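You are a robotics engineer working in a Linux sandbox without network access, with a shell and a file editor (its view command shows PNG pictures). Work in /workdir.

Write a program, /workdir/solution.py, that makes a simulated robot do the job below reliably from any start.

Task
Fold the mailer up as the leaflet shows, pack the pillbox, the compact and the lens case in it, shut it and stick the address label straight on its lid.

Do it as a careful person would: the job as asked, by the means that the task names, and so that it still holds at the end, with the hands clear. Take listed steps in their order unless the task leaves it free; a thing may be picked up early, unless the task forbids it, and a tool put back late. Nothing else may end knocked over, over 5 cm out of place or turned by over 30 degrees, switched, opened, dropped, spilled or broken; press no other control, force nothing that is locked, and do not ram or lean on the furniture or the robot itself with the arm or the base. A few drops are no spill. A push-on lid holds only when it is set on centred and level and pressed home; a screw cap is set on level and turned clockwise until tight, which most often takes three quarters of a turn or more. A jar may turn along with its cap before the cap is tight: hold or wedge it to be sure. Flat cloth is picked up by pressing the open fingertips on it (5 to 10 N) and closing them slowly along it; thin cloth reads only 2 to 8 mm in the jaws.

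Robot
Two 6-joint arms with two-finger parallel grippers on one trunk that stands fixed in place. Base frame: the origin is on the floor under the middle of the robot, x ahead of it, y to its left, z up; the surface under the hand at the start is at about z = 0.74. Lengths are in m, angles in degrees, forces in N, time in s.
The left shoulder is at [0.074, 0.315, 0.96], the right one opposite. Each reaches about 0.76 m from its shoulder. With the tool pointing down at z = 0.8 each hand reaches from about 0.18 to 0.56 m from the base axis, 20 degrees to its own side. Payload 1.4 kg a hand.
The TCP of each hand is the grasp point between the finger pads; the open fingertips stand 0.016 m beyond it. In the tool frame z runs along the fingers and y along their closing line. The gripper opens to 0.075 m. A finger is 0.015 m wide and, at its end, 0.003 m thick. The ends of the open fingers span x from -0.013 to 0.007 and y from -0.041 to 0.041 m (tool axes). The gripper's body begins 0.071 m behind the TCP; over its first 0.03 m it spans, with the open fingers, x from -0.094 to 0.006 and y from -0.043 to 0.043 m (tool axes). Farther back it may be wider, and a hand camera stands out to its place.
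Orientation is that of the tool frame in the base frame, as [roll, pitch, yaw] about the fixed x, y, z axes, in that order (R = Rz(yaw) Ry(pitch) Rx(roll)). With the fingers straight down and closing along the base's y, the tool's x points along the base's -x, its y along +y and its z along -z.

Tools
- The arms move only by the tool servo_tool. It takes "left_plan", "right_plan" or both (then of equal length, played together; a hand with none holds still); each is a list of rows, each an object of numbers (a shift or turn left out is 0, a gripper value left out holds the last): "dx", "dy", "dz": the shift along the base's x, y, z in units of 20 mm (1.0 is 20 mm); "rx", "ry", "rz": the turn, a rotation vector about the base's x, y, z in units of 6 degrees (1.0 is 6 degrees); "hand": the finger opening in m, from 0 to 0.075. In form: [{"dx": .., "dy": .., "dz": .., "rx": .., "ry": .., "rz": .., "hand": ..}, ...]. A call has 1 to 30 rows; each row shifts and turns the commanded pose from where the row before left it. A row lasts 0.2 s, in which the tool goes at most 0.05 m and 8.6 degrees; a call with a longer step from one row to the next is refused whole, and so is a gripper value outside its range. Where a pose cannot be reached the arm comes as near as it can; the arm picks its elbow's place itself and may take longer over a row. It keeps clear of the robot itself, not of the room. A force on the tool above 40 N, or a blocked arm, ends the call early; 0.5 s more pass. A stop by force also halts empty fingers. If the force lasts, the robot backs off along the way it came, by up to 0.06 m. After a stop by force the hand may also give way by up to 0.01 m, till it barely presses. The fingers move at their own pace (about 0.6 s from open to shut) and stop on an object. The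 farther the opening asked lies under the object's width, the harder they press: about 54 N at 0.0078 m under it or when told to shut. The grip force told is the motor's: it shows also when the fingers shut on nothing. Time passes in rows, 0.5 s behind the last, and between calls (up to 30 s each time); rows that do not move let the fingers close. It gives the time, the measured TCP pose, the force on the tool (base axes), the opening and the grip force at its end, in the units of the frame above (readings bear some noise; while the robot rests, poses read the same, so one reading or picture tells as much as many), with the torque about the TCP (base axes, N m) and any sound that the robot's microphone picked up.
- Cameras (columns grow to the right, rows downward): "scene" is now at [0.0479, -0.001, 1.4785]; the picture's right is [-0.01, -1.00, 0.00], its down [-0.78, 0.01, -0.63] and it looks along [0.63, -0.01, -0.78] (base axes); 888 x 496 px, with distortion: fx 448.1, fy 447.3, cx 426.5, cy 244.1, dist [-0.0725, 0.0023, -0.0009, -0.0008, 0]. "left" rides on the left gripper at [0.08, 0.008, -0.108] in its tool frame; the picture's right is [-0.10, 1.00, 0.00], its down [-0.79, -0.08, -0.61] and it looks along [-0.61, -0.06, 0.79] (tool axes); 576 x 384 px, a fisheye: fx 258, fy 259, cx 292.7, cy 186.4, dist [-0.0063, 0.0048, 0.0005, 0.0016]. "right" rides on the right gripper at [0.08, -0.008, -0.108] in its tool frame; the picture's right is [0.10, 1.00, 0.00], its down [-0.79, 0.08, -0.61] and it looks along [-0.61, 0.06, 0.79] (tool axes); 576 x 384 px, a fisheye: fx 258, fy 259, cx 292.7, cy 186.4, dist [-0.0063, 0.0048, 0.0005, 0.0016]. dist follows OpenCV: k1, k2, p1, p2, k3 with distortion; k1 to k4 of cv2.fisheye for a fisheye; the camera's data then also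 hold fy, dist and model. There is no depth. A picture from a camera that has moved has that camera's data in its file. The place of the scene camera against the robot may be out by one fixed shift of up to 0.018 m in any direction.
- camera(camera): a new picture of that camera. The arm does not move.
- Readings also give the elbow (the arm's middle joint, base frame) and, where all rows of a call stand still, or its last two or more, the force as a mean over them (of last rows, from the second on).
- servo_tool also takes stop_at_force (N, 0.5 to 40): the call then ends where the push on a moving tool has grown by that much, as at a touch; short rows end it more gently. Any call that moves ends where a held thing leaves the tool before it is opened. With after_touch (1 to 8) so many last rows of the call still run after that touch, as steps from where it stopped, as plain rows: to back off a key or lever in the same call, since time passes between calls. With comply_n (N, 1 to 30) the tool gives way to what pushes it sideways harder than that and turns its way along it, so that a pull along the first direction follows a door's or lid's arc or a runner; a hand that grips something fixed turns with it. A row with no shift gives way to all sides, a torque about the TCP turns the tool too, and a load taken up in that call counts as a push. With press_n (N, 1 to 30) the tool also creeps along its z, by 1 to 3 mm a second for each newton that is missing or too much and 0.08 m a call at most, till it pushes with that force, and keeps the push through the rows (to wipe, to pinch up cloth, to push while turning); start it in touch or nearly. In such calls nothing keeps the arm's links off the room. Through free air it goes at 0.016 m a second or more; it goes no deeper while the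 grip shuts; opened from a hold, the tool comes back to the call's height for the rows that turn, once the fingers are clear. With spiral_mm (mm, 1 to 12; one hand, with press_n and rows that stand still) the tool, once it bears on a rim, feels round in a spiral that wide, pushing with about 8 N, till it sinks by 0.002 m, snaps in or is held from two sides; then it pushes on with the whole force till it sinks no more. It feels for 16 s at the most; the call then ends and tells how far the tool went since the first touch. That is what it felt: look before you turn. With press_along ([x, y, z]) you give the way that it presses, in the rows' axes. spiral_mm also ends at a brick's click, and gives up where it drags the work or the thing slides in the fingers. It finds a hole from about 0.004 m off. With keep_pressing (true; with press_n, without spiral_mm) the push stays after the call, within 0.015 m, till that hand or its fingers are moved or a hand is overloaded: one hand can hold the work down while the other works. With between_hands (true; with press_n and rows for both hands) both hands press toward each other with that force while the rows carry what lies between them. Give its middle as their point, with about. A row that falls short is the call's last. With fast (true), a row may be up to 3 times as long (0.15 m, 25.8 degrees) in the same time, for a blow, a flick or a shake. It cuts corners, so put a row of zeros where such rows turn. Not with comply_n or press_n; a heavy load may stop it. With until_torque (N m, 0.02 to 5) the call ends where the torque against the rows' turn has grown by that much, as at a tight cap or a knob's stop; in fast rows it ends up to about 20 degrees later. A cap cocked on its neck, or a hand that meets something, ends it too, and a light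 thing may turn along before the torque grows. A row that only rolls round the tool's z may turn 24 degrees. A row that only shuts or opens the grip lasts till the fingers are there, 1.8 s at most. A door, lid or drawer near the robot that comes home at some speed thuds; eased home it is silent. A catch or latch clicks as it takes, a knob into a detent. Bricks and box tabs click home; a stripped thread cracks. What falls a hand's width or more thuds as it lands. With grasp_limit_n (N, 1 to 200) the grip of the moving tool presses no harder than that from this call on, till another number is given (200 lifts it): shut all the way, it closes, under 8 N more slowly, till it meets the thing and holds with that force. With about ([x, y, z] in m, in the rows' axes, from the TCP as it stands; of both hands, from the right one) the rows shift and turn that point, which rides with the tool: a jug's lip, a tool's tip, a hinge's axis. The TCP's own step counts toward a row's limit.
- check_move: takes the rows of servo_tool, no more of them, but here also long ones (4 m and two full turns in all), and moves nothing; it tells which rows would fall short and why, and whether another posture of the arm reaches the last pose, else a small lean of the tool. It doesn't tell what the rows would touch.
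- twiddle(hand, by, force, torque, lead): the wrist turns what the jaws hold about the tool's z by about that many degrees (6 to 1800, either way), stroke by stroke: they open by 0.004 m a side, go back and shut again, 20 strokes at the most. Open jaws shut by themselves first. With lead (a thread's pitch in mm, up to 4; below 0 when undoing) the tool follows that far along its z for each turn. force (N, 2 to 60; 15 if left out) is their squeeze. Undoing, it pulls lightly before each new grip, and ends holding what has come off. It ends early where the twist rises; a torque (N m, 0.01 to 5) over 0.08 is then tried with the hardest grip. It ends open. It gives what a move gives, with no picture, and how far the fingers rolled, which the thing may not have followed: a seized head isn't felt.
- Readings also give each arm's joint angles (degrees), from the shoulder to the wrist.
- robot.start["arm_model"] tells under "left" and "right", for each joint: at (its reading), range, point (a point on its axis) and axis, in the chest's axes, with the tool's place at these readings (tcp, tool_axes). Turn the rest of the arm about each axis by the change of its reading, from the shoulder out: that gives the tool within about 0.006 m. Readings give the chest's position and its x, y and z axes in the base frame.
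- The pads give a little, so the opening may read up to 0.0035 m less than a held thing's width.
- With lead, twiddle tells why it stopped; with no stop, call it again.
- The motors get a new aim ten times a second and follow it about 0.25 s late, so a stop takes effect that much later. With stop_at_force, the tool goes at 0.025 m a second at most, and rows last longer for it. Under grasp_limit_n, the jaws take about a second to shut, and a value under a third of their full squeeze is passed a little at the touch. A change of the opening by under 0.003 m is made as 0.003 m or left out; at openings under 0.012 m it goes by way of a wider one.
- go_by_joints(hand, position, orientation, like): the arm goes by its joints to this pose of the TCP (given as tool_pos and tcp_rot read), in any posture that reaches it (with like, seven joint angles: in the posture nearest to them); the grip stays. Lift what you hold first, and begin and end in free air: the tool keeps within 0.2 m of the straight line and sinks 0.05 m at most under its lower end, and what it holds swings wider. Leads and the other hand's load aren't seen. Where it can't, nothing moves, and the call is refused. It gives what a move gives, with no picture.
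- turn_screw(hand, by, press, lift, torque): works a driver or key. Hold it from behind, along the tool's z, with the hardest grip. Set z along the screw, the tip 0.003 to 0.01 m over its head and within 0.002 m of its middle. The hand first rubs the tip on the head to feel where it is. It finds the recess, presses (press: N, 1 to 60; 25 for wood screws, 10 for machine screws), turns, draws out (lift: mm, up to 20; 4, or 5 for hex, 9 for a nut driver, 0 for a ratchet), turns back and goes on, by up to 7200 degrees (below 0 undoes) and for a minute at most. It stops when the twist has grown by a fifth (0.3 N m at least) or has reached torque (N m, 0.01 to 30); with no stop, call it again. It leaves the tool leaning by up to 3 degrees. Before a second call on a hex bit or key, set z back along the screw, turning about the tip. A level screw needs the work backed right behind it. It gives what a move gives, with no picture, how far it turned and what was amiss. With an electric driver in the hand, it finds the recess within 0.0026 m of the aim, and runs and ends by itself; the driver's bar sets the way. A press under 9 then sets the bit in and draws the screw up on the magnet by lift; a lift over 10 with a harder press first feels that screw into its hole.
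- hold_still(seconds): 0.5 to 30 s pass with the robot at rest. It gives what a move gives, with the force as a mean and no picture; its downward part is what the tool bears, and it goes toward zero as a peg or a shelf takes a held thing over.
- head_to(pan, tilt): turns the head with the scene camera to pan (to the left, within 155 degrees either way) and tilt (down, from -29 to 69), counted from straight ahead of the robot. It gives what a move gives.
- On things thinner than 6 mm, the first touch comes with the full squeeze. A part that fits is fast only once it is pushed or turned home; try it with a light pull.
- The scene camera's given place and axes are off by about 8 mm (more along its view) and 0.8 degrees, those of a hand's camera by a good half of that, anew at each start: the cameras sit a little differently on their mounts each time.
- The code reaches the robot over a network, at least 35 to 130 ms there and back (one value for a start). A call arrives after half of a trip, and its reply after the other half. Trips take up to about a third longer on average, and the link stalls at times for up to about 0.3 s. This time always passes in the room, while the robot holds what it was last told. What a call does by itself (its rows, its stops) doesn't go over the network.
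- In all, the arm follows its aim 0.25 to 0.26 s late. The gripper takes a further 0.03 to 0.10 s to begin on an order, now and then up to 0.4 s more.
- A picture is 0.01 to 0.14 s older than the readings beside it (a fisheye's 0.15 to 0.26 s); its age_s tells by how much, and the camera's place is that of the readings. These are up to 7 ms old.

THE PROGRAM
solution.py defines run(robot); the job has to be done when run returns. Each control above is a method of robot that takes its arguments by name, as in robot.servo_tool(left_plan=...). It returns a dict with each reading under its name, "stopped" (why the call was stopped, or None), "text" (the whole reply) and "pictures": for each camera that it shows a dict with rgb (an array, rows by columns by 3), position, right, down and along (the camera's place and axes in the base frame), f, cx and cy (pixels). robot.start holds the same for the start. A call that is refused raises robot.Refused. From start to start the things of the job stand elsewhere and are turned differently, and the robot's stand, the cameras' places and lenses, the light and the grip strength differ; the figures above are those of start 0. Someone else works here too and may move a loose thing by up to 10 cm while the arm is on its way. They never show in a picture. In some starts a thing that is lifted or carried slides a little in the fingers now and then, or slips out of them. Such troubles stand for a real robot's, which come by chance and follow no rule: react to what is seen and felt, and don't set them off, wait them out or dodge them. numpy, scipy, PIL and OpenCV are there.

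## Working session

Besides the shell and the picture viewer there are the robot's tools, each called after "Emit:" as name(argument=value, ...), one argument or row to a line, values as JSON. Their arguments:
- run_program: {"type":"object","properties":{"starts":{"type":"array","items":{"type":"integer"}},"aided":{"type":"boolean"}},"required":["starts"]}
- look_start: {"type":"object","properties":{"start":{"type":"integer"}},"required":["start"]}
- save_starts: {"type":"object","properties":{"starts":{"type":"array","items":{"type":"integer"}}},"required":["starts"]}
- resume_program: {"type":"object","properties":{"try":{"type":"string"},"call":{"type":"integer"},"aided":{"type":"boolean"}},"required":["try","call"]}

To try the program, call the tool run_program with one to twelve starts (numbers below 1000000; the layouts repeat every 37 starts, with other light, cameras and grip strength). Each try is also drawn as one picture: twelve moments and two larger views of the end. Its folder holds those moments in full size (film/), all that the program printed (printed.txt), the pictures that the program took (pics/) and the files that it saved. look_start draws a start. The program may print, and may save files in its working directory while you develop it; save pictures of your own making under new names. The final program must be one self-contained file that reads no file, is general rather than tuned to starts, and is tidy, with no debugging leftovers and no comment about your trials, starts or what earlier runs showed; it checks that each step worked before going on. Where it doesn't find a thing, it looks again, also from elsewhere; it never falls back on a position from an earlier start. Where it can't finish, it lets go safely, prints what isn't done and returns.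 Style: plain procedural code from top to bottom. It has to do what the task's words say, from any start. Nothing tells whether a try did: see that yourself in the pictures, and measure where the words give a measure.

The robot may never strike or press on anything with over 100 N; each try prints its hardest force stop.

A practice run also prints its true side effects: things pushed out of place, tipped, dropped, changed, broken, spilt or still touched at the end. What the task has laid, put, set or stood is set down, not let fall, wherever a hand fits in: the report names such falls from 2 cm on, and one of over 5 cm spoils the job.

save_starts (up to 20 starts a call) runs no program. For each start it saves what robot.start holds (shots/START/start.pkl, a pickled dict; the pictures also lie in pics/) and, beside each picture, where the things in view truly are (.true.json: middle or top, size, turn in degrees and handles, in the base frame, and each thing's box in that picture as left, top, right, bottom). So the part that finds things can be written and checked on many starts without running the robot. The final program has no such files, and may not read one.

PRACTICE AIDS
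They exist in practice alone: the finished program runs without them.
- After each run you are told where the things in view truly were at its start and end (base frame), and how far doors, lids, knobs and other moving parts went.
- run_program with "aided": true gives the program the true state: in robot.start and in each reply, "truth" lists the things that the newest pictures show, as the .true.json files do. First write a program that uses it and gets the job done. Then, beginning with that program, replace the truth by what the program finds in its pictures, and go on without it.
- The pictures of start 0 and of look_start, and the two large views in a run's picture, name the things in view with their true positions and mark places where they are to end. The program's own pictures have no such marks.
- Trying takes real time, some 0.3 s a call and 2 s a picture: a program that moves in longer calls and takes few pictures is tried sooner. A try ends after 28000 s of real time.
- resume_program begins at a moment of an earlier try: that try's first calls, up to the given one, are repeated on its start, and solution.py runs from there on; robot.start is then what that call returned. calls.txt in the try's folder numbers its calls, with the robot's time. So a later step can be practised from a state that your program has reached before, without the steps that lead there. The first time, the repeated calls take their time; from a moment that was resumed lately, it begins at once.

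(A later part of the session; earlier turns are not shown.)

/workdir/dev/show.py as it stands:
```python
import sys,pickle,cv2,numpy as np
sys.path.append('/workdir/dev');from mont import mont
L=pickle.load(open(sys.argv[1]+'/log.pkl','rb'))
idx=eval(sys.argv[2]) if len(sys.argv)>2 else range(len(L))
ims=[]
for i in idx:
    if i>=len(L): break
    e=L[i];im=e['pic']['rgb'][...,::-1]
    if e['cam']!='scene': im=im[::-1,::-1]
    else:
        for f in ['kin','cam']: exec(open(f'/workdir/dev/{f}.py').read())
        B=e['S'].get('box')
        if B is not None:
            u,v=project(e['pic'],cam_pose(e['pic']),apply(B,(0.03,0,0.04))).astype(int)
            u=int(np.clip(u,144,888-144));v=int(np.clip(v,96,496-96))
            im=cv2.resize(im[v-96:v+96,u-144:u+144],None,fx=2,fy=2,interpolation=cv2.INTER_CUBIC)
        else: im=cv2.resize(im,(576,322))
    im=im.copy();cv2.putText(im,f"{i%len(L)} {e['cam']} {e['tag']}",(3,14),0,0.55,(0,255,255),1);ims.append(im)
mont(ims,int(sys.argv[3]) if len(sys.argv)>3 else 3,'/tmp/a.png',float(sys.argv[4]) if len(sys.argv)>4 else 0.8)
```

```bash
cd /workdir; ls; ls dev runs; wc -l dev/*.py; cat dev/b.sh dev/l.sh dev/last.sh
```

```text
__pycache__
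dev
pics
runs
shots
solution.py
start0
dev:
b.sh
cam.py
dbg.py
exp1.py
exp2.py
exp3.py
exp4.py
exp5.py
exp6.py
exp7.py
exp8.py
exp9.py
fake.py
flat.py
geo.py
kin.py
l.sh
last.sh
lay.pkl
lib.py
model.py
mont.py
motion.py
motion0.py
show.py
t1.py
t10.py
t2.py
t3.py
t4.py
t5.py
t6.py
t7.py
t8.py
t9.py
tips.py

runs:
003_start0
004_start0
005_start0
006_start0
006_start11
006_start3
007_start0
007_start13
008_start0
009_start0
010_start0
011_start0
012_start0
013_start0
014_start0
015_start0
016_start0
017_start0
018_start0
019_start0
020_start0
021_start0
   53 dev/cam.py
   34 dev/dbg.py
   40 dev/exp1.py
   27 dev/exp2.py
   19 dev/exp3.py
   25 dev/exp4.py
   50 dev/exp5.py
   26 dev/exp6.py
   26 dev/exp7.py
   31 dev/exp8.py
   28 dev/exp9.py
    6 dev/fake.py
   75 dev/flat.py
   73 dev/geo.py
  122 dev/kin.py
   58 dev/lib.py
   78 dev/model.py
   15 dev/mont.py
  143 dev/motion.py
   25 dev/motion0.py
   19 dev/show.py
   30 dev/t1.py
   26 dev/t10.py
   58 dev/t2.py
   16 dev/t3.py
   17 dev/t4.py
   35 dev/t5.py
   17 dev/t6.py
   14 dev/t7.py
    4 dev/t8.py
    8 dev/t9.py
   27 dev/tips.py
 1225 total
cd /workdir; cat dev/kin.py dev/cam.py dev/model.py dev/tips.py dev/motion.py dev/flat.py dev/dbg.py "$@" > solution.py; python3 -m py_compile solution.py
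cd /workdir; R=$(ls -td runs/*/ | head -1); echo $R; cat $R/log.txt | tail -${1:-60} | cut -c1-${2:-170}
grep hold_still $R/calls.txt | tail -4 | tr "\n" ";"
# usage: last.sh firstpic lastpic cols scale  (montage of LOG pictures of the newest run)
cd /workdir; R=$(ls -td runs/*/ | head -1); python3 dev/show.py $R "$@"
```

```bash
cd /workdir/dev; cat kin.py cam.py model.py tips.py motion.py
```

```text
import math
import numpy as np
import cv2
from scipy.spatial.transform import Rotation as Rot

TABLE = 0.74
SIDE = {'left': 1.0, 'right': -1.0}
Q_LOW = np.radians([-148, -88, 2, -88, -88, -118])
Q_HIGH = np.radians([148, 118, 175, 88, 88, 118])


def rx(a):
    c, s = math.cos(a), math.sin(a)
    return np.array([[1, 0, 0], [0, c, -s], [0, s, c]])


def ry(a):
    c, s = math.cos(a), math.sin(a)
    return np.array([[c, 0, s], [0, 1, 0], [-s, 0, c]])


def rz(a):
    c, s = math.cos(a), math.sin(a)
    return np.array([[c, -s, 0], [s, c, 0], [0, 0, 1]])


def frame(R=None, p=(0, 0, 0)):
    T = np.eye(4)
    if R is not None:
        T[:3, :3] = R
    T[:3, 3] = p
    return T


def inv(T):
    return frame(T[:3, :3].T, -T[:3, :3].T @ T[:3, 3])


def apply(T, pts):
    return np.asarray(pts, float) @ T[:3, :3].T + T[:3, 3]


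def rotvec(R):
    return cv2.Rodrigues(np.ascontiguousarray(R))[0].ravel()


def rotmat(v):
    return cv2.Rodrigues(np.asarray(v, float).reshape(3, 1))[0]


def unit(v):
    v = np.asarray(v, float)
    return v / np.linalg.norm(v)


def links(hand, q):
    """Frames of the six joints and of the TCP."""
    out = []
    T = frame(None, (0.06, 0.3 * SIDE[hand], 0.96))
    steps = ((rz, (0, 0, 0)), (ry, (0.02, 0, 0)), (ry, (0, 0, 0.264)), (ry, (-0.06, 0, 0.245)),
             (rx, (0, 0, 0.074)), (rz, (0, 0, 0)))
    for (turn, shift), a in zip(steps, q):
        T = T @ frame(turn(a), shift)
        out.append(T)
    out.append(T @ frame(None, (0.044, 0, 0.1663)))
    return out


def fk(hand, q):
    return links(hand, q)[-1]


def ik(hand, T):
    """Joint angles for a TCP pose, and the margin (rad) to the nearest limit; below 0 if out of reach."""
    R = T[:3, :3]
    w = T[:3, 3] - R @ (0.044, 0, 0.1663) - (0.06, 0.3 * SIDE[hand], 0.96)
    q1 = math.atan2(w[1], w[0])
    M = rz(-q1) @ R
    q5 = math.asin(max(-1.0, min(1.0, -M[1, 2])))
    pitch = math.atan2(M[0, 2], M[2, 2])
    if pitch < -0.5:
        pitch += 2 * math.pi
    q6 = math.atan2(M[1, 0], M[1, 1])
    r = math.hypot(w[0], w[1]) - 0.02 - 0.074 * math.sin(pitch)
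    z = w[2] - 0.074 * math.cos(pitch)
    a, b, bend = 0.264, math.hypot(0.06, 0.245), math.atan2(0.06, 0.245)
    c = (r * r + z * z - a * a - b * b) / (2 * a * b)
    e = math.acos(max(-1.0, min(1.0, c)))
    q2 = math.atan2(r, z) - math.atan2(b * math.sin(e), a + b * math.cos(e))
    q3 = e + bend
    q = np.array([q1, q2, q3, pitch - q2 - q3, q5, q6])
    margin = min(np.min(q - Q_LOW), np.min(Q_HIGH - q), e - 0.2 if c < 1 else -0.2 - 3 * (c - 1))
    return q, margin


def read_pose(reply, hand):
    R = Rot.from_euler('xyz', reply[hand + '_tcp_rot'], degrees=True).as_matrix()
    return frame(R, reply[hand + '_tool_pos'])


def read_joints(reply, hand):
    a = reply[hand + '_joint angles']
    s = -SIDE[hand]
    return np.radians([s * a[0], a[1], a[3], a[4], s * (a[5] - 90), s * a[6]])


def blend(A, B, s):
    R = rotmat(rotvec(B[:3, :3] @ A[:3, :3].T) * s) @ A[:3, :3]
    return frame(R, A[:3, 3] + s * (B[:3, 3] - A[:3, 3]))


def row_between(A, B):
    d = (B[:3, 3] - A[:3, 3]) / 0.02
    w = np.degrees(rotvec(B[:3, :3] @ A[:3, :3].T)) / 6
    return dict(zip(('dx', 'dy', 'dz', 'rx', 'ry', 'rz'), map(float, np.r_[d, w])))


def tool(p, z, x):
    """TCP pose with its z along z and its x as near to x as can be."""
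    z = unit(z)
    x = unit(np.asarray(x, float) - z * np.dot(x, z))
    return frame(np.c_[x, np.cross(z, x), z], p)


def cam_pose(pic):
    R = np.array([pic['right'], pic['down'], pic['along']], float).T
    u, _, vt = np.linalg.svd(R)
    return frame(u @ vt, pic['position'])


def lens(pic, P):
    """Pixels of points that are given in the camera's axes."""
    P = np.asarray(P, float)
    k = pic['dist']
    if pic['model'] == 'fisheye':
        r = np.hypot(P[..., 0], P[..., 1]) + 1e-9
        t = np.arctan2(r, P[..., 2])
        t2 = t * t
        d = t * (1 + t2 * (k[0] + t2 * (k[1] + t2 * (k[2] + t2 * k[3])))) / r
        x, y = P[..., 0] * d, P[..., 1] * d
    else:
        z = np.maximum(P[..., 2], 1e-3)
        a, b = P[..., 0] / z, P[..., 1] / z
        r2 = np.minimum(a * a + b * b, 3.0)
        d = 1 + r2 * (k[0] + r2 * (k[1] + r2 * k[4]))
        x = a * d + 2 * k[2] * a * b + k[3] * (r2 + 2 * a * a)
        y = b * d + k[2] * (r2 + 2 * b * b) + 2 * k[3] * a * b
    return np.stack([pic['f'] * x + pic['cx'], pic['fy'] * y + pic['cy']], -1)


def project(pic, C, pts):
    return lens(pic, apply(inv(C), pts))


def rays(pic, uv):
    """Unit directions, in the camera's axes, of pixels."""
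    K = np.array([[pic['f'], 0, pic['cx']], [0, pic['fy'], pic['cy']], [0, 0, 1]])
    uv = np.asarray(uv, float).reshape(-1, 1, 2)
    D = np.asarray(pic['dist'], float)
    if pic['model'] == 'fisheye':
        xy = cv2.fisheye.undistortPoints(uv, K, D)
    else:
        xy = cv2.undistortPoints(uv, K, D)
    d = np.c_[xy.reshape(-1, 2), np.ones(len(xy))]
    return d / np.linalg.norm(d, axis=1, keepdims=True)


def on_plane(pic, C, uv, z):
    d = rays(pic, uv) @ C[:3, :3].T
    return C[:3, 3] + d * ((z - C[2, 3]) / d[:, 2:])


def sample(img, uv):
    uv = np.asarray(uv, np.float32)
    return cv2.remap(img, uv[..., 0], uv[..., 1], cv2.INTER_LINEAR, borderMode=cv2.BORDER_CONSTANT)


# The mailer's own axes: origin in the middle of its floor, x toward the lid, y to the left, z up.
CARD = 0.003


def mirrored(half):
    return half + [(x, -y) for x, y in half[::-1] if y]


def make_panels():
    """Name -> (parent, point on the crease, direction from the crease into the panel, outline)."""
    notch = [(-0.1195 + 0.011 * math.sin(a), 0.011 * math.cos(a)) for a in np.radians([0, 30, 60, 90])]
    notch[-1] = (notch[-1][0], 0)
    corner = [(0.268 + 0.02 * math.sin(a), 0.054 + 0.02 * math.cos(a)) for a in np.radians([0, 30, 60, 90])]
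    P = {'floor': (None, (0, 0), (1, 0), mirrored([(-0.0565, 0.088), (0.0565, 0.088)])),
         'front': ('floor', (-0.0565, 0), (-1, 0), mirrored([(-0.0565, 0.085), (-0.1195, 0.085)] + notch)),
         'back': ('floor', (0.0565, 0), (1, 0), mirrored([(0.0565, 0.085), (0.1195, 0.085)])),
         'lid': ('back', (0.1195, 0), (1, 0), mirrored([(0.1195, 0.077), (0.229, 0.077)])),
         'tuck': ('lid', (0.229, 0), (1, 0), mirrored([(0.229, 0.074)] + corner))}
    ear = [(0.060, 0.085), (0.060, 0.136), (0.063, 0.140), (0.1035, 0.140), (0.116, 0.113), (0.1175, 0.085)]
    wing = [(0.122, 0.077), (0.128, 0.097), (0.143, 0.1145), (0.171, 0.133), (0.205, 0.133), (0.223, 0.077)]
    for name, s in SIDE.items():
        def put(part, parent, y, outline):
            P[name + ' ' + part] = (parent, (0, s * y), (0, s), [(a, s * b) for a, b in outline])
        put('front ear', 'front', 0.085, [(-x, y) for x, y in ear])
        put('back ear', 'back', 0.085, ear)
        put('wing', 'lid', 0.077, wing)
        put('outer', 'floor', 0.088, [(-0.058, 0.088), (-0.058, 0.1513), (0.058, 0.1513), (0.058, 0.088)])
        put('top', name + ' outer', 0.1513, [(-0.054, 0.1513), (-0.054, 0.158), (0.054, 0.158), (0.054, 0.1513)])
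        put('inner', name + ' top', 0.158, [(-0.054, 0.158), (-0.052, 0.2215), (0.052, 0.2215), (0.054, 0.158)])
    return P


PANELS = make_panels()


def panel_frames(angles):
    """For each panel, the map from the flat blank to the folded one; angles in degrees."""
    F = {}
    for name, (parent, point, out, _) in PANELS.items():
        if parent is None:
            F[name] = np.eye(4)
            continue
        R = rotmat(np.array([out[1], -out[0], 0.0]) * math.radians(angles.get(name, 0.0)))
        p = np.array([point[0], point[1], 0.0])
        F[name] = F[parent] @ frame(R, p - R @ p)
    return F


def inside(outline, xy):
    """Which of the points lie in the polygon."""
    a = np.asarray(outline)
    b = np.roll(a, -1, 0)
    x, y = xy[..., 0, None], xy[..., 1, None]
    cross = (a[:, 1] > y) != (b[:, 1] > y)
    at = a[:, 0] + (y - a[:, 1]) * (b[:, 0] - a[:, 0]) / (b[:, 1] - a[:, 1] + 1e-12)
    return (cross & (x < at)).sum(-1) % 2 == 1


def make_rim(step=0.004):
    """Points along the blank's cut edges: panel, place and outward normal."""
    names, pts, normals = [], [], []
    for name, (_, _, _, outline) in PANELS.items():
        a = np.array(outline)
        for p, q in zip(a, np.roll(a, -1, 0)):
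            n = max(1, int(round(np.linalg.norm(q - p) / step)))
            out = unit([q[1] - p[1], p[0] - q[0]])
            if inside(a, (p + q) / 2 + out * 0.0005):
                out = -out
            for t in (np.arange(n) + 0.5) / n:
                x = p + t * (q - p)
                if not any(inside(v[3], x + out * 0.0005) for v in PANELS.values()):
                    names.append(name), pts.append([*x, 0]), normals.append([*out, 0])
    return np.array(names), np.array(pts), np.array(normals)


RIM_PANEL, RIM, RIM_OUT = make_rim()


def find_tips(pic):
    """Pixels of the two open fingertips in a hand picture, or None."""
    grey = cv2.GaussianBlur(pic['rgb'].astype(np.float32).mean(2), (0, 0), 0.6)
    found = []
    for x0, x1 in ((185, 275), (315, 405)):
        part = cv2.resize(grey[120:225, x0:x1], None, fx=4, fy=4, interpolation=cv2.INTER_CUBIC)
        dark, light = np.percentile(part[-60:], 10), np.percentile(part, 70)
        _, label = cv2.connectedComponents((part < dark + 0.35 * (light - dark)).astype(np.uint8))
        finger = label == np.bincount(label[-1], minlength=2)[1:].argmax() + 1
        ys, xs = np.nonzero(finger)
        if len(ys) < 4000 or ys.min() < 24:
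            return None
        y, x = ys.min(), int(xs[ys <= ys.min() + 3].mean())
        a, b = max(x - 40, 0), x + 40
        light = np.median(part[y - 20:y - 8, a:b])
        dark = np.percentile(part[y + 20:y + 50, a:b], 8)
        ys, xs = np.nonzero(part[y - 12:y + 40, a:b] < (light + dark) / 2)
        if light < 1.6 * dark or not len(ys):
            return None
        top = ys.min()
        if not 20 < np.ptp(xs[(ys > top + 14) & (ys <= top + 24)]) < 46:
            return None
        u = xs[ys <= top + 16].mean() + a
        found.append(((u + 0.5) / 4 - 0.5 + x0, (top + y - 12) / 4 - 0.5 + 120))
    return np.array(found)


# The joints are springs behind dry friction: how stiff they are, and how far they trail their aim
# when they go down and when they go up.
STIFF = np.array([80.0, 80.0, 80.0, 10.0, 10.0, 10.0])
TRAIL = np.radians([[-0.38, -2.1, -1.1, -1.35, -0.95, -0.72], [0.38, 1.5, 0.75, 1.1, 0.9, 0.72]])
PLAY = np.radians([0.25, 0.05, 0.0, 0.1, 0.2, 0.08])
TIP = 0.016
NO_PUSH = np.zeros(3)

S = {}


class Failed(Exception):
    """A step could not be done."""


def begin(robot):
    S.clear()
    S.update(robot=robot, reply=robot.start)
    for hand in SIDE:
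        pose = read_pose(robot.start, hand)
        S[hand] = dict(aim=pose, want=ik(hand, pose)[0], way=np.zeros(6), push=NO_PUSH, trail=TRAIL.copy(),
                       grip=robot.start[hand + '_gripper_width'], offset=np.zeros(6), play=PLAY.copy(),
                       eye=inv(pose) @ cam_pose(robot.start['pictures'][hand]))


def jacobian(hand, q):
    L = links(hand, q)
    axes = [T[:3, a] for T, a in zip(L, (2, 1, 1, 1, 0, 2))]
    return np.array([np.r_[np.cross(a, L[-1][:3, 3] - T[:3, 3]), a] for a, T in zip(axes, L)]).T


def motor_angles(hand):
    return ik(hand, read_pose(S['reply'], hand))[0]


def joints(hand):
    """The true joint angles, as far as they are known."""
    H = S[hand]
    return motor_angles(hand) + H['offset'] - H['play'] * H['way']


def to_tip(T):
    return T @ frame(None, (0, 0, TIP))


def tip_ik(hand, T):
    return ik(hand, T @ frame(None, (0, 0, -TIP)))


def where(hand):
    """Pose of the point between the fingertips."""
    return to_tip(fk(hand, joints(hand)))


def wanted(hand):
    return to_tip(fk(hand, S[hand]['want']))


def send(rows, **options):
    """rows: hand -> list of (joint angles, opening, push). The aim leads by the friction and the push."""
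    aims = {}
    for hand, path in rows.items():
        H = S[hand]
        aims[hand] = [(H['aim'], H['grip'])]
        for q, grip, push in path:
            H['way'] = np.clip(H['way'] + (q - H['want']) / np.radians(0.06), -1, 1)
            lead = H['trail'].mean(0) + H['way'] * (np.diff(H['trail'], axis=0)[0] / 2 + H['play'])
            lead = lead + jacobian(hand, q)[:3].T @ push / STIFF - H['offset']
            H['aim'] = fk(hand, np.clip(q + lead, Q_LOW + 0.005, Q_HIGH - 0.005))
            H['want'], H['grip'], H['push'] = q, grip, push
            aims[hand].append((H['aim'], grip))
    plans = {hand + '_plan': [] for hand in rows}
    for k in range(len(path)):
        steps = {hand: row_between(a[k][0], a[k + 1][0]) for hand, a in aims.items()}
        size = np.array([list(row.values()) for row in steps.values()])
        parts = int(max(np.linalg.norm(size[:, :3], axis=1).max() / 2.4, np.linalg.norm(size[:, 3:], axis=1).max() / 1.38)) + 1
        for hand, row in steps.items():
            plans[hand + '_plan'] += [dict({n: v / parts for n, v in row.items()}, hand=float(aims[hand][k + 1][1]))] * parts
    for k in range(0, len(plans[hand + '_plan']), 30):
        S['reply'] = S['robot'].servo_tool(**{n: p[k:k + 30] for n, p in plans.items()}, **options)
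        said(S['reply'])
        if S['reply']['stopped']:
            note('STOPPED', S['reply']['stopped'])
            for hand in rows:
                S[hand].update(aim=read_pose(S['reply'], hand), way=np.zeros(6), push=NO_PUSH)
                S[hand]['want'] = joints(hand)
            return False
    return True


def move(speed=0.12, rest=1, options=None, **paths):
    """Lead the fingertips through their paths together. A path is a pose or a list of poses, each alone or
    as (pose, opening, push), where None keeps what was; paths of several poses keep step with each other."""
    count = max(len(p) if isinstance(p, list) else 1 for p in paths.values())
    keys = {}
    for hand, path in paths.items():
        H = S[hand]
        keys[hand] = [(wanted(hand), H['grip'], H['push'])]
        for key in path if isinstance(path, list) else [path]:
            key = (key + (None,) * 2)[:3] if isinstance(key, tuple) else (key, None, None)
            keys[hand].append(tuple(old if new is None else new for old, new in zip(keys[hand][-1], key)))
        keys[hand] += [keys[hand][-1]] * (count + 1 - len(keys[hand]))
    rows = {hand: [] for hand in paths}
    for k in range(count):
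        n = 1
        for key in keys.values():
            A, B = key[k][0], key[k + 1][0]
            way = max(np.linalg.norm(B[:3, 3] - A[:3, 3]), 0.2 * np.linalg.norm(rotvec(B[:3, :3] @ A[:3, :3].T)))
            n = max(n, math.ceil(way / (0.2 * speed) - 0.01))
        for hand, key in keys.items():
            (A, g0, f0), (B, g1, f1) = key[k], key[k + 1]
            for i in range(1, n + 1):
                q, margin = tip_ik(hand, blend(A, B, i / n))
                if margin < 0:
                    raise Failed('a place is out of the %s hand\'s reach' % hand + str(np.degrees(q)) + str(B[:3, 3] * 1000))
                rows[hand].append((q, g1, np.asarray(f0) + (np.asarray(f1) - f0) * i / n))
    for path in rows.values():
        path += [path[-1]] * rest
    return send(rows, **(options or {}))


def settle(*hands, within=0.001, tries=4):
    """In free air: learn the friction from what is missing, and close the gap."""
    for _ in range(tries):
        rows = {}
        for hand in hands:
            H = S[hand]
            gap = H['want'] - joints(hand)
            miss = jacobian(hand, H['want']) @ gap
            if np.linalg.norm(miss[:3]) < within and np.linalg.norm(miss[3:]) < 10 * within:
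                continue
            for j in np.nonzero(np.abs(gap) > np.radians(0.05))[0]:
                if abs(H['way'][j]) > 0.9:
                    k = int(H['way'][j] > 0)
                    H['trail'][k, j] = np.clip(H['trail'][k, j] + 0.75 * gap[j], TRAIL[k, j] - 0.03, TRAIL[k, j] + 0.03)
                if gap[j] * H['way'][j] > 0 or abs(gap[j]) > np.radians(0.15):
                    H['way'][j] = np.sign(gap[j])
            rows[hand] = [(H['want'], H['grip'], H['push'])] * 2
        if not rows:
            return
        send(rows)
```

```bash
cd /workdir/dev; cat flat.py dbg.py lib.py exp8.py exp9.py
```

```text
OPEN_RIM = np.array([not any(inside(v[3], (p + n * 0.006)[:2]) for v in PANELS.values()) for p, n in zip(RIM, RIM_OUT)])


def nudge(x):
    return frame(rotmat(x[3:6]), x[:3])


def fit_blank(pic, X, reaches=(24, 18, 14, 10, 8, 6, 4, 3)):
    """Refine X, the flat blank's pose in the camera's axes, on its outline. Also gives the number of points that fit."""
    pts, out = RIM[OPEN_RIM] + (0, 0, CARD / 2), RIM_OUT[OPEN_RIM]
    rgb = cv2.GaussianBlur(pic['rgb'].astype(np.float32), (0, 0), 0.7)
    blue = np.log(rgb[..., 2] + 8)
    for reach in reaches:
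        P = apply(X, pts)
        uv = lens(pic, P)
        along = lens(pic, apply(X, pts + np.cross(out, (0, 0, 0.001)))) - uv
        across = np.c_[along[:, 1], -along[:, 0]] / (np.linalg.norm(along, axis=1, keepdims=True) + 1e-9)
        across *= np.sign((across * (lens(pic, apply(X, pts + out * 0.001)) - uv)).sum(1))[:, None]
        s = np.arange(-reach - 2, reach + 2.01, 0.5)
        line = uv[:, None] + across[:, None] * s[None, :, None]
        level, red = sample(blue, line), sample(rgb[..., 0], line)
        drop = level[:, :-4] - level[:, 4:]
        drop[np.minimum(red[:, 4:], red[:, :-4]) < 0.42 * np.percentile(red[:, 0], 70)] = 0
        k = np.clip(drop.argmax(1), 1, drop.shape[1] - 2)
        a, b, c = (drop[np.arange(len(k)), k + d] for d in (-1, 0, 1))
        target = uv + across * (s[2:-2][k] + 0.5 * np.clip((a - c) / (2 * (a - 2 * b + c) - 1e-9), -1, 1))[:, None]
        seen = (b > 0.1) & (a > 0) & (c > 0) & (P[:, 2] > 0.02)
        scale = max(0.5, reach / 6)
        for _ in range(4):
            P = apply(X, pts)
            uv = lens(pic, P)
            miss = ((target - uv) * across).sum(1)
            J = np.stack([((lens(pic, apply(nudge(e), P)) - uv) * across).sum(1) for e in np.eye(6) * 1e-4], 1) / 1e-4
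            w = seen / (scale ** 2 + miss ** 2)
            info = J.T @ (J * w[:, None])
            X = nudge(np.linalg.solve(info + np.diag([1e4] * 3 + [400] * 3), J.T @ (w * miss))) @ X
    good = seen & (np.abs(miss) < 1.2)
    return X, int(good.sum()), good.sum() / max(seen.sum(), 1), info


def calibrate(views, tips, box):
    """Joint offsets, joint play and camera mounts from views of the flat blank. Gives the blank's pose."""
    from scipy.optimize import least_squares
    ends = np.array([(0.0055, -0.0396, TIP), (0.0055, 0.0396, TIP)])

    def unpack(p):
        parts = {hand: p[3 + 18 * i:21 + 18 * i] for i, hand in enumerate(SIDE)}
        return box @ frame(rz(p[2]), (p[0], p[1], 0)), parts

    def misses(p):
        B, parts = unpack(p)
        out = [p[:3] / (0.02, 0.02, 0.05)]
        for hand, x in parts.items():
            eye = S[hand]['eye'] @ nudge(x[12:])
            out += [x[:6] / 0.025, (x[6:12] - PLAY) / 0.002, x[12:] / ([0.005] * 3 + [0.008] * 3)]
            if hand in tips:
                out.append((project(tips[hand][0], eye, ends) - tips[hand][1]).ravel() / 0.4)
            for view in views:
                if view['hand'] == hand:
                    T = to_tip(fk(hand, view['q'] + x[:6] - x[6:12] * view['way']))
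                    D = inv(T) @ to_tip(B @ inv(view['X']) @ inv(eye))
                    out += [D[:3, 3] / 0.0008, rotvec(D[:3, :3]) / 0.005]
        return np.concatenate(out)

    fit = least_squares(misses, np.zeros(39), loss='soft_l1', f_scale=2.0, x_scale=0.01, max_nfev=25)
    B, parts = unpack(fit.x)
    for hand, x in parts.items():
        H = S[hand]
        H['want'] = H['want'] + x[:6] - H['offset']
        H.update(offset=x[:6], play=x[6:12], eye=H['eye'] @ nudge(x[12:]))
        note(hand, 'offset', np.degrees(x[:6]), 'play', np.degrees(x[6:12]) * 10, 'eye', x[12:15] * 1000, np.degrees(x[15:]))
    note('calibration rms', np.sqrt(np.mean(fit.fun ** 2)), B[:3, 3] * 1000)
    return B


import pickle, time, os
LOG = []
np.set_printoptions(precision=1, suppress=True, linewidth=200)
def note(*a):
    with open('log.txt', 'a') as f:
        print('%.0f' % S['reply'].get('t', 0), *a, file=f)
def state():
    return {k: (dict(v) if k in SIDE else v) for k, v in S.items() if k not in ('robot', 'reply')}
def snap(c, tag=''):
    p = S['robot'].camera(camera=c)
    LOG.append(dict(cam=c, tag=tag, pic=p['pictures'][c], r={k: v for k, v in S['reply'].items() if k not in ('pictures', 'text')},
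                    S=pickle.loads(pickle.dumps(state())), truth=p.get('truth')))
    if p.get('truth'):
        note('  pic', len(LOG) - 1, c, tag, '|', ' '.join('%s=%.0f' % (''.join(w[0] for w in t['name'].split()[1:]), t['now']) for t in p['truth'] if abs(t.get('now', 0)) > 0.7),
             *[(t['centre'], t['yaw'] + 90, t['tilt']) for t in p['truth'] if t['name'] == 'mailer'])
    return p['pictures'][c]
def dump():
    pickle.dump(LOG, open('log.pkl', 'wb'))
def tell(tag, *hands):
    for h in hands:
        B = inv(S['box'])
        note(tag, h, 'at', (B @ where(h))[:3, 3] * 1000, 'off', B[:3, :3] @ (where(h)[:3, 3] - wanted(h)[:3, 3]) * 1000, 'F', S['reply'][h + '_ft_force'], 'g', S['reply'][h + '_gripper_width'])
def mark(name):
    """Checkpoint for resume_program."""
    S['reply'] = S['robot'].hold_still(seconds=0.5)
    pickle.dump(state(), open('state_%s.pkl' % name, 'wb'))
    note('MARK', name, S['reply']['t'])
def said(r):
    for l in r['text'].split('\n'):
        if l.strip() and not l.startswith(('left_','right_','t:','chest','head')) and 'joints allow' not in l:
            note('SAID',l[:200])
            if 'out of reach' in l: raise Failed(l[:60])
def run(robot):
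    if robot.start['t']<1: begin(robot)
    else:
        S.update(robot=robot,reply=robot.start)
        import glob
        for f in sorted(glob.glob('/workdir/runs/*/state_*.pkl')):
            if FROM in f: S.update(pickle.load(open(f,'rb')))
    try: work()
    except Failed as e: note('FAILED',e)
    finally: dump()
def lean(p,heading,tilt=0,toward=None,point=(0,0,0)):
    """heading: where the camera side points (deg); tilt: how far the wrist leans toward `toward` (deg)."""
    a=math.radians(heading); t=math.radians(heading if toward is None else toward)
    R=rotmat(np.array([-math.sin(t),math.cos(t),0])*math.radians(tilt))@tool((0,0,0),(0,0,-1),(math.cos(a),math.sin(a),0))[:3,:3]
    return frame(R,np.asarray(p,float)-R@point)
def park(*hands):
    move(**{h:lean((0.27,0.4*SIDE[h],0.93),180) for h in hands})
def survey(B):
    views=[];tips={}
    for h,s in SIDE.items():
        move(**{h:B@lean((-0.04,0.08*s,0.15),180-30*s)})
        for p,head,tilt,tow in [((-0.0,0.03,0.08),150,10,150),((-0.03,0.02,0.07),80,25,140),((0.02,0.0,0.07),130,35,130),((-0.06,-0.03,0.07),220,15,150),((0.03,0.07,0.07),180,25,90),((-0.07,0.03,0.08),130,10,240)]:
            move(**{h:B@lean((p[0],p[1]*s,p[2]),head*s,tilt,tow*s)},rest=2)
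            settle(h,within=0.002,tries=1)
            pic=snap(h,'cal')
            X,n,part,info=fit_blank(pic,inv(fk(h,joints(h))@S[h]['eye'])@B)
            t=find_tips(pic)
            note(h,n,part,t is not None)
            if t is not None: tips.setdefault(h,[]).append(t)
            if n>120 and part>0.7: views.append(dict(hand=h,q=motor_angles(h),way=S[h]['way'].copy(),X=X))
        tips[h]=(pic,np.median(tips[h],0))
        move(**{h:B@lean((-0.04,0.08*s,0.15),180-30*s)})
        park(h)
    return calibrate(views,tips,B)
def swing(hand,push,rows=5):
    """With the arm at rest where it is, lean the wrist on with this force."""
    H=S[hand]; q=joints(hand); tau=jacobian(hand,q)[:3].T@push
    way=np.where((np.arange(6)>2)&(np.abs(tau)>0.1),np.sign(tau),0)
    H['want']=q; H['way']=way
    send({hand:[(q,H['grip'],np.asarray(push)*k/rows) for k in list(range(rows+1))+[rows]]})
def pose(p,heading,pitch=0,roll=0,point=(0,0,0)):
    """heading: where the camera side points; pitch: wrist leans to the camera side; roll: wrist leans to the tool's +y."""
    R=rz(math.radians(heading))@rx(math.pi+math.radians(roll))@ry(-math.radians(pitch))
    return frame(R,np.asarray(p,float)-R@point)
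def ang(name):
    return ([t['now'] for t in LOG[-1]['truth'] if t['name']=='mailer '+name]+[np.nan])[0]
def tellp(tag,h,pt):
    B=inv(S['box']);a=apply(B@where(h),pt)
    note(tag,h,'pt',a*1000,'off',(a-apply(B@wanted(h),pt))*1000,'F',S['reply'][h+'_ft_force'],'g',S['reply'][h+'_gripper_width'],S['reply'][h+'_grip_force'])
def refit(hand,tag=''):
    pic=snap(hand,tag)
    m=[t for t in LOG[-1]['truth'] if t['name']=='mailer'][0]
    G=frame(rz(np.radians(m['yaw']+90)),[m['centre'][0]-0.0075,m['centre'][1]+0.004,0.7415])
    C=fk(hand,joints(hand))@S[hand]['eye']
    X,n,part,info=fit_blank(pic,inv(C)@G)
    T=C@X;note('fit',n,round(part,2),T[:3,3]*1000,np.degrees(rotvec(T[:3,:3])))
    S['box']=frame(rz(rotvec(T[:3,:3])[2]),[T[0,3],T[1,3],0.7415])
    return S['box']
FROM='008_start0/state_cal'
def pry(h,edge,heading,s,pitch,roll,F,L,lifts,w=0.06,gap=0.004):
    """s: which finger (+1/-1) is at the edge."""
    B=S['box'];pt=(0.005,s*w/2,0);note('TRY',edge,pitch,roll,F)
    out=rz(math.radians(heading))@(0,-s,0);d=-B[:3,:3]@out
    f=lambda o,z:B@pose(np.r_[edge,z]+out*o,heading,pitch,s*roll,pt)
    move(**{h:[(f(gap,0.05),w,NO_PUSH),f(gap,0.006)]},speed=0.08)
    dx=gap-(apply(inv(B)@where(h),pt)-np.r_[edge,0])@out
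    move(**{h:f(gap+dx/2,-0.005)},speed=0.01);tellp('table',h,pt)
    swing(h,d*2.0);tellp('edge',h,pt)
    swing(h,d*F+(0,0,-0.5));tellp('edge',h,pt)
    H=S[h];H['want']=joints(h)
    T=wanted(h)
    for z in lifts:
        z/=1000
        move(**{h:(frame(None,d*(L-math.sqrt(L*L-z*z))+(0,0,z))@T,None,d*F+(0,0,0.5*min(z/0.005,1)))},speed=0.01);tellp('lift',h,pt)
        snap(h)
        if (where(h)-wanted(h))[:3,3]@d>0.012: break
    move(**{h:(frame(None,(0,0,0.02))@wanted(h),None,NO_PUSH)});snap(h,'after')
def work():
    B=S['box']
    hold=lambda z:B@pose((-0.0,0.02,z),70,30,0)
    move(left=[(hold(0.1),0.06),hold(0.02)]);settle('left')
    move(left=[hold(0.0015),(None,None,(0,0,-20))],speed=0.03);tell('hold','left')
    move(right=B@pose((0,-0.2,0.15),180))
    pry('right',(0,-0.2215),180,-1,10,6,3,0.09,(4,8,14,20,28,36,44))
    pry('right',(0,-0.2215),180,-1,10,6,6,0.075,(8,16,24,32,40,48))
    move(right=B@pose((-0.1,-0.12,0.1),240))
    pry('right',(-0.1195,-0.05),270,1,25,6,8,0.063,(3,6,9,12,16,20,25))
    snap('scene')
    mark('lift')
FROM='008_start0/state_cal'
exec(open('/workdir/dev/exp8.py').read().split('def work')[0].split('\n',1)[1])
def tb():
    m=[t for t in LOG[-1]['truth'] if t['name']=='mailer'][0]
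    return np.array(m['centre'][:2]+[m['yaw']])
def work():
    B=S['box'];h='left'
    for F,g,pitch,speed,moves in ((8,0.06,20,0.03,[(-0.05,0),(0,0.04),(0.04,-0.04)]),(3,0.0,20,0.08,[(-0.04,0),(0,0.04),(0.04,-0.04)]),(8,0.06,45,0.1,[(-0.04,0),(0,0.04),(0.02,-0.04)])):
        note('DRAG',F,g,pitch,speed)
        hold=lambda z:B@pose((0.0,0.0,z),140,pitch,0)
        move(left=[(hold(0.05),g),hold(0.015)])
        move(left=[hold(0.002),(None,None,(0,0,-F))],speed=0.03)
        snap(h)
        for d in moves:
            a=tb();p=where(h)[:3,3];d=np.r_[d,0]
            f=unit(d)*0.5*F+(0,0,-F)
            move(left=[(None,None,f),frame(None,d)@wanted(h),(None,None,(0,0,-F))],speed=speed)
            snap(h);note('finger',(where(h)[:3,3]-p)*1000,'card',(tb()-a)*(1000,1000,1))
        move(left=[(None,None,NO_PUSH),frame(None,(0,0,0.08))@wanted(h)])
        B=refit(h)
    mark('drag')
    hold=lambda z:B@pose((0.085,0.0,z),110,35,0)
    move(left=[(hold(0.06),0.06),hold(0.015)]);settle('left')
    move(left=[hold(0.002),(None,None,(0,0,-20))],speed=0.03);tell('hold','left')
    move(right=B@pose((-0.1,-0.12,0.1),240))
    pry('right',(-0.1195,-0.025),270,1,20,6,10,0.063,(3,6,9,12,16,20,25,30,35,40))
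    snap('scene')
    mark('lift')
```

```bash
cd /workdir/dev; cat geo.py
```

```text
# dev only: shapes of the hands, clearances, drawing
import pickle,sys
for f in ['kin','cam','model','motion']: exec(open(f'/workdir/dev/{f}.py').read())
from scipy.spatial import ConvexHull,cKDTree
np.set_printoptions(precision=1,suppress=True,linewidth=200)
def pose(p,heading,pitch=0,roll=0,point=(0,0,0)):
    R=rz(math.radians(heading))@rx(math.pi+math.radians(roll))@ry(-math.radians(pitch))
    return frame(R,np.asarray(p,float)-R@point)
def boxv(lo,hi): return np.array([[x,y,z] for x in (lo[0],hi[0]) for y in (lo[1],hi[1]) for z in (lo[2],hi[2])],float)
def cyl(a,b,r,n=10):
    a,b=np.array(a,float),np.array(b,float);d=unit(b-a);u=unit(np.cross(d,(0.3,0.5,0.81)));v=np.cross(d,u)
    c=np.array([u*math.cos(t)+v*math.sin(t) for t in np.arange(n)*2*np.pi/n])*r
    return np.r_[a+c,b+c]
PROFILE=[(-0.003,0),(-0.013,-0.016),(-0.03,-0.036),(-0.052,-0.056),(-0.09,-0.076),(-0.094,-0.087)]
def hand_parts(g):
    P={}
    for s in (1,-1):
        for k,(a,b) in enumerate(zip(PROFILE,PROFILE[1:])):
            P['f%s%d'%('+' if s>0 else '-',k)]=np.array([(x,s*(g/2+t),z) for xm,z in (a,b) for x in (xm,0.007) for t in (0,min(0.003-0.32*z,0.027))])
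    P['rail']=boxv((-0.094,-0.048,-0.116),(0.006,0.048,-0.087))
    P['motor']=cyl((-0.044,0,-0.116),(-0.044,0,-0.16),0.03)
    P['cam']=boxv((0.066,-0.02,-0.142),(0.098,0.02,-0.112))
    P['bar']=cyl((-0.02,0,-0.135),(0.075,0,-0.135),0.008,6)
    return P
def arm_parts(h,T,g):
    q,m=tip_ik(h,T);L=links(h,q)
    P={k:apply(T,v) for k,v in hand_parts(g).items()}
    P['j5']=apply(L[4],cyl((-0.04,0,0),(0.033,0,0),0.031))
    P['m5']=apply(L[3],boxv((-0.092,-0.03,0.035),(-0.035,0.03,0.104)))
    P['l4']=apply(L[3],np.r_[boxv((-0.03,-0.03,-0.02),(0.02,0.03,0.025)),boxv((-0.07,-0.03,0.035),(-0.035,0.03,0.04))])
    P['j4']=apply(L[3],cyl((0,-0.04,0),(0,0.04,0),0.035))
    P['fore']=apply(L[2],cyl((-0.06,0,0.02),(-0.06,0,0.245),0.036))
    P['upper']=apply(L[1],cyl((0,0,0),(0,0,0.264),0.045))
    return P,q,m
def card_parts(B,angles):
    F=panel_frames(angles)
    return {n:apply(B@F[n],[(x,y,z) for x,y in v[3] for z in (-0.0015,0.0015)]) for n,v in PANELS.items()}
def gjk(A,Bv):
    """distance between two convex hulls (0 if they overlap), Frank-Wolfe with exact line search"""
    v=A.mean(0)-Bv.mean(0);lo=0
    for _ in range(60):
        w=A[np.argmin(A@v)]-Bv[np.argmax(Bv@v)];n=np.linalg.norm(v)
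        if n<1e-4: return 0.0
        lo=max(lo,w@v/n)
        if n-lo<4e-4: break
        d=w-v;v=v+d*min(1,-(v@d)/(d@d))
    return (lo+np.linalg.norm(v))/2 if lo>0 else 0.0
def nearest(P,Q,n=1,skip=()):
    out=[]
    sp={k:(v.mean(0),np.linalg.norm(v-v.mean(0),axis=1).max()) for k,v in P.items()}
    sq={k:(v.mean(0),np.linalg.norm(v-v.mean(0),axis=1).max()) for k,v in Q.items()}
    c=sorted((np.linalg.norm(sp[a][0]-sq[b][0])-sp[a][1]-sq[b][1],a,b) for a in P for b in Q if a not in skip and b not in skip)
    for lo,a,b in c:
        if len(out)>=n and lo>out[n-1][0]/1000: break
        out.append((round(float(gjk(P[a],Q[b]))*1000,1),a,b));out.sort()
    return out[:n]
def draw(groups,eye,at,size=(480,360),f=900,tag=''):
    """groups: list of (parts,colour). z-buffer by painter on small triangles."""
    z=unit(np.array(at,float)-eye);x=unit(np.cross(z,(0,0,1)) if abs(z[2])<0.999 else (0,-1,0));R=np.c_[x,np.cross(z,x),z]
    W,Hh=size;img=np.full((Hh,W,3),235,np.uint8);zb=np.full((Hh,W),9.0);yy,xx=np.mgrid[:Hh,:W]
    for parts,col in groups:
        for v in parts.values():
            c=(v-eye)@R;uv=c[:,:2]/c[:,2:]*f+(W/2,Hh/2);hull=ConvexHull(c)
            for s,e in zip(hull.simplices,hull.equations):
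                if e[3]<=0: continue
                t=uv[s];x0,y0=np.clip(np.floor(t.min(0)).astype(int),0,size);x1,y1=np.clip(np.ceil(t.max(0)).astype(int)+1,0,size)
                if x1<=x0 or y1<=y0: continue
                m=np.zeros((y1-y0,x1-x0),np.uint8);cv2.fillConvexPoly(m,np.round((t-(x0,y0))*16).astype(np.int32),1,shift=4)
                d=-e[3]/(e[0]*(xx[y0:y1,x0:x1]-W/2)/f+e[1]*(yy[y0:y1,x0:x1]-Hh/2)/f+e[2]-1e-12)
                k=(m>0)&(d<zb[y0:y1,x0:x1])&(d>c[:,2].min()-0.005)
                zb[y0:y1,x0:x1][k]=d[k];img[y0:y1,x0:x1][k]=np.array(col)*(0.45+0.55*abs(e[:3]@unit((0.3,0.6,0.75))))
    cv2.putText(img,tag,(3,14),0,0.5,(0,0,0),1)
    return img
```

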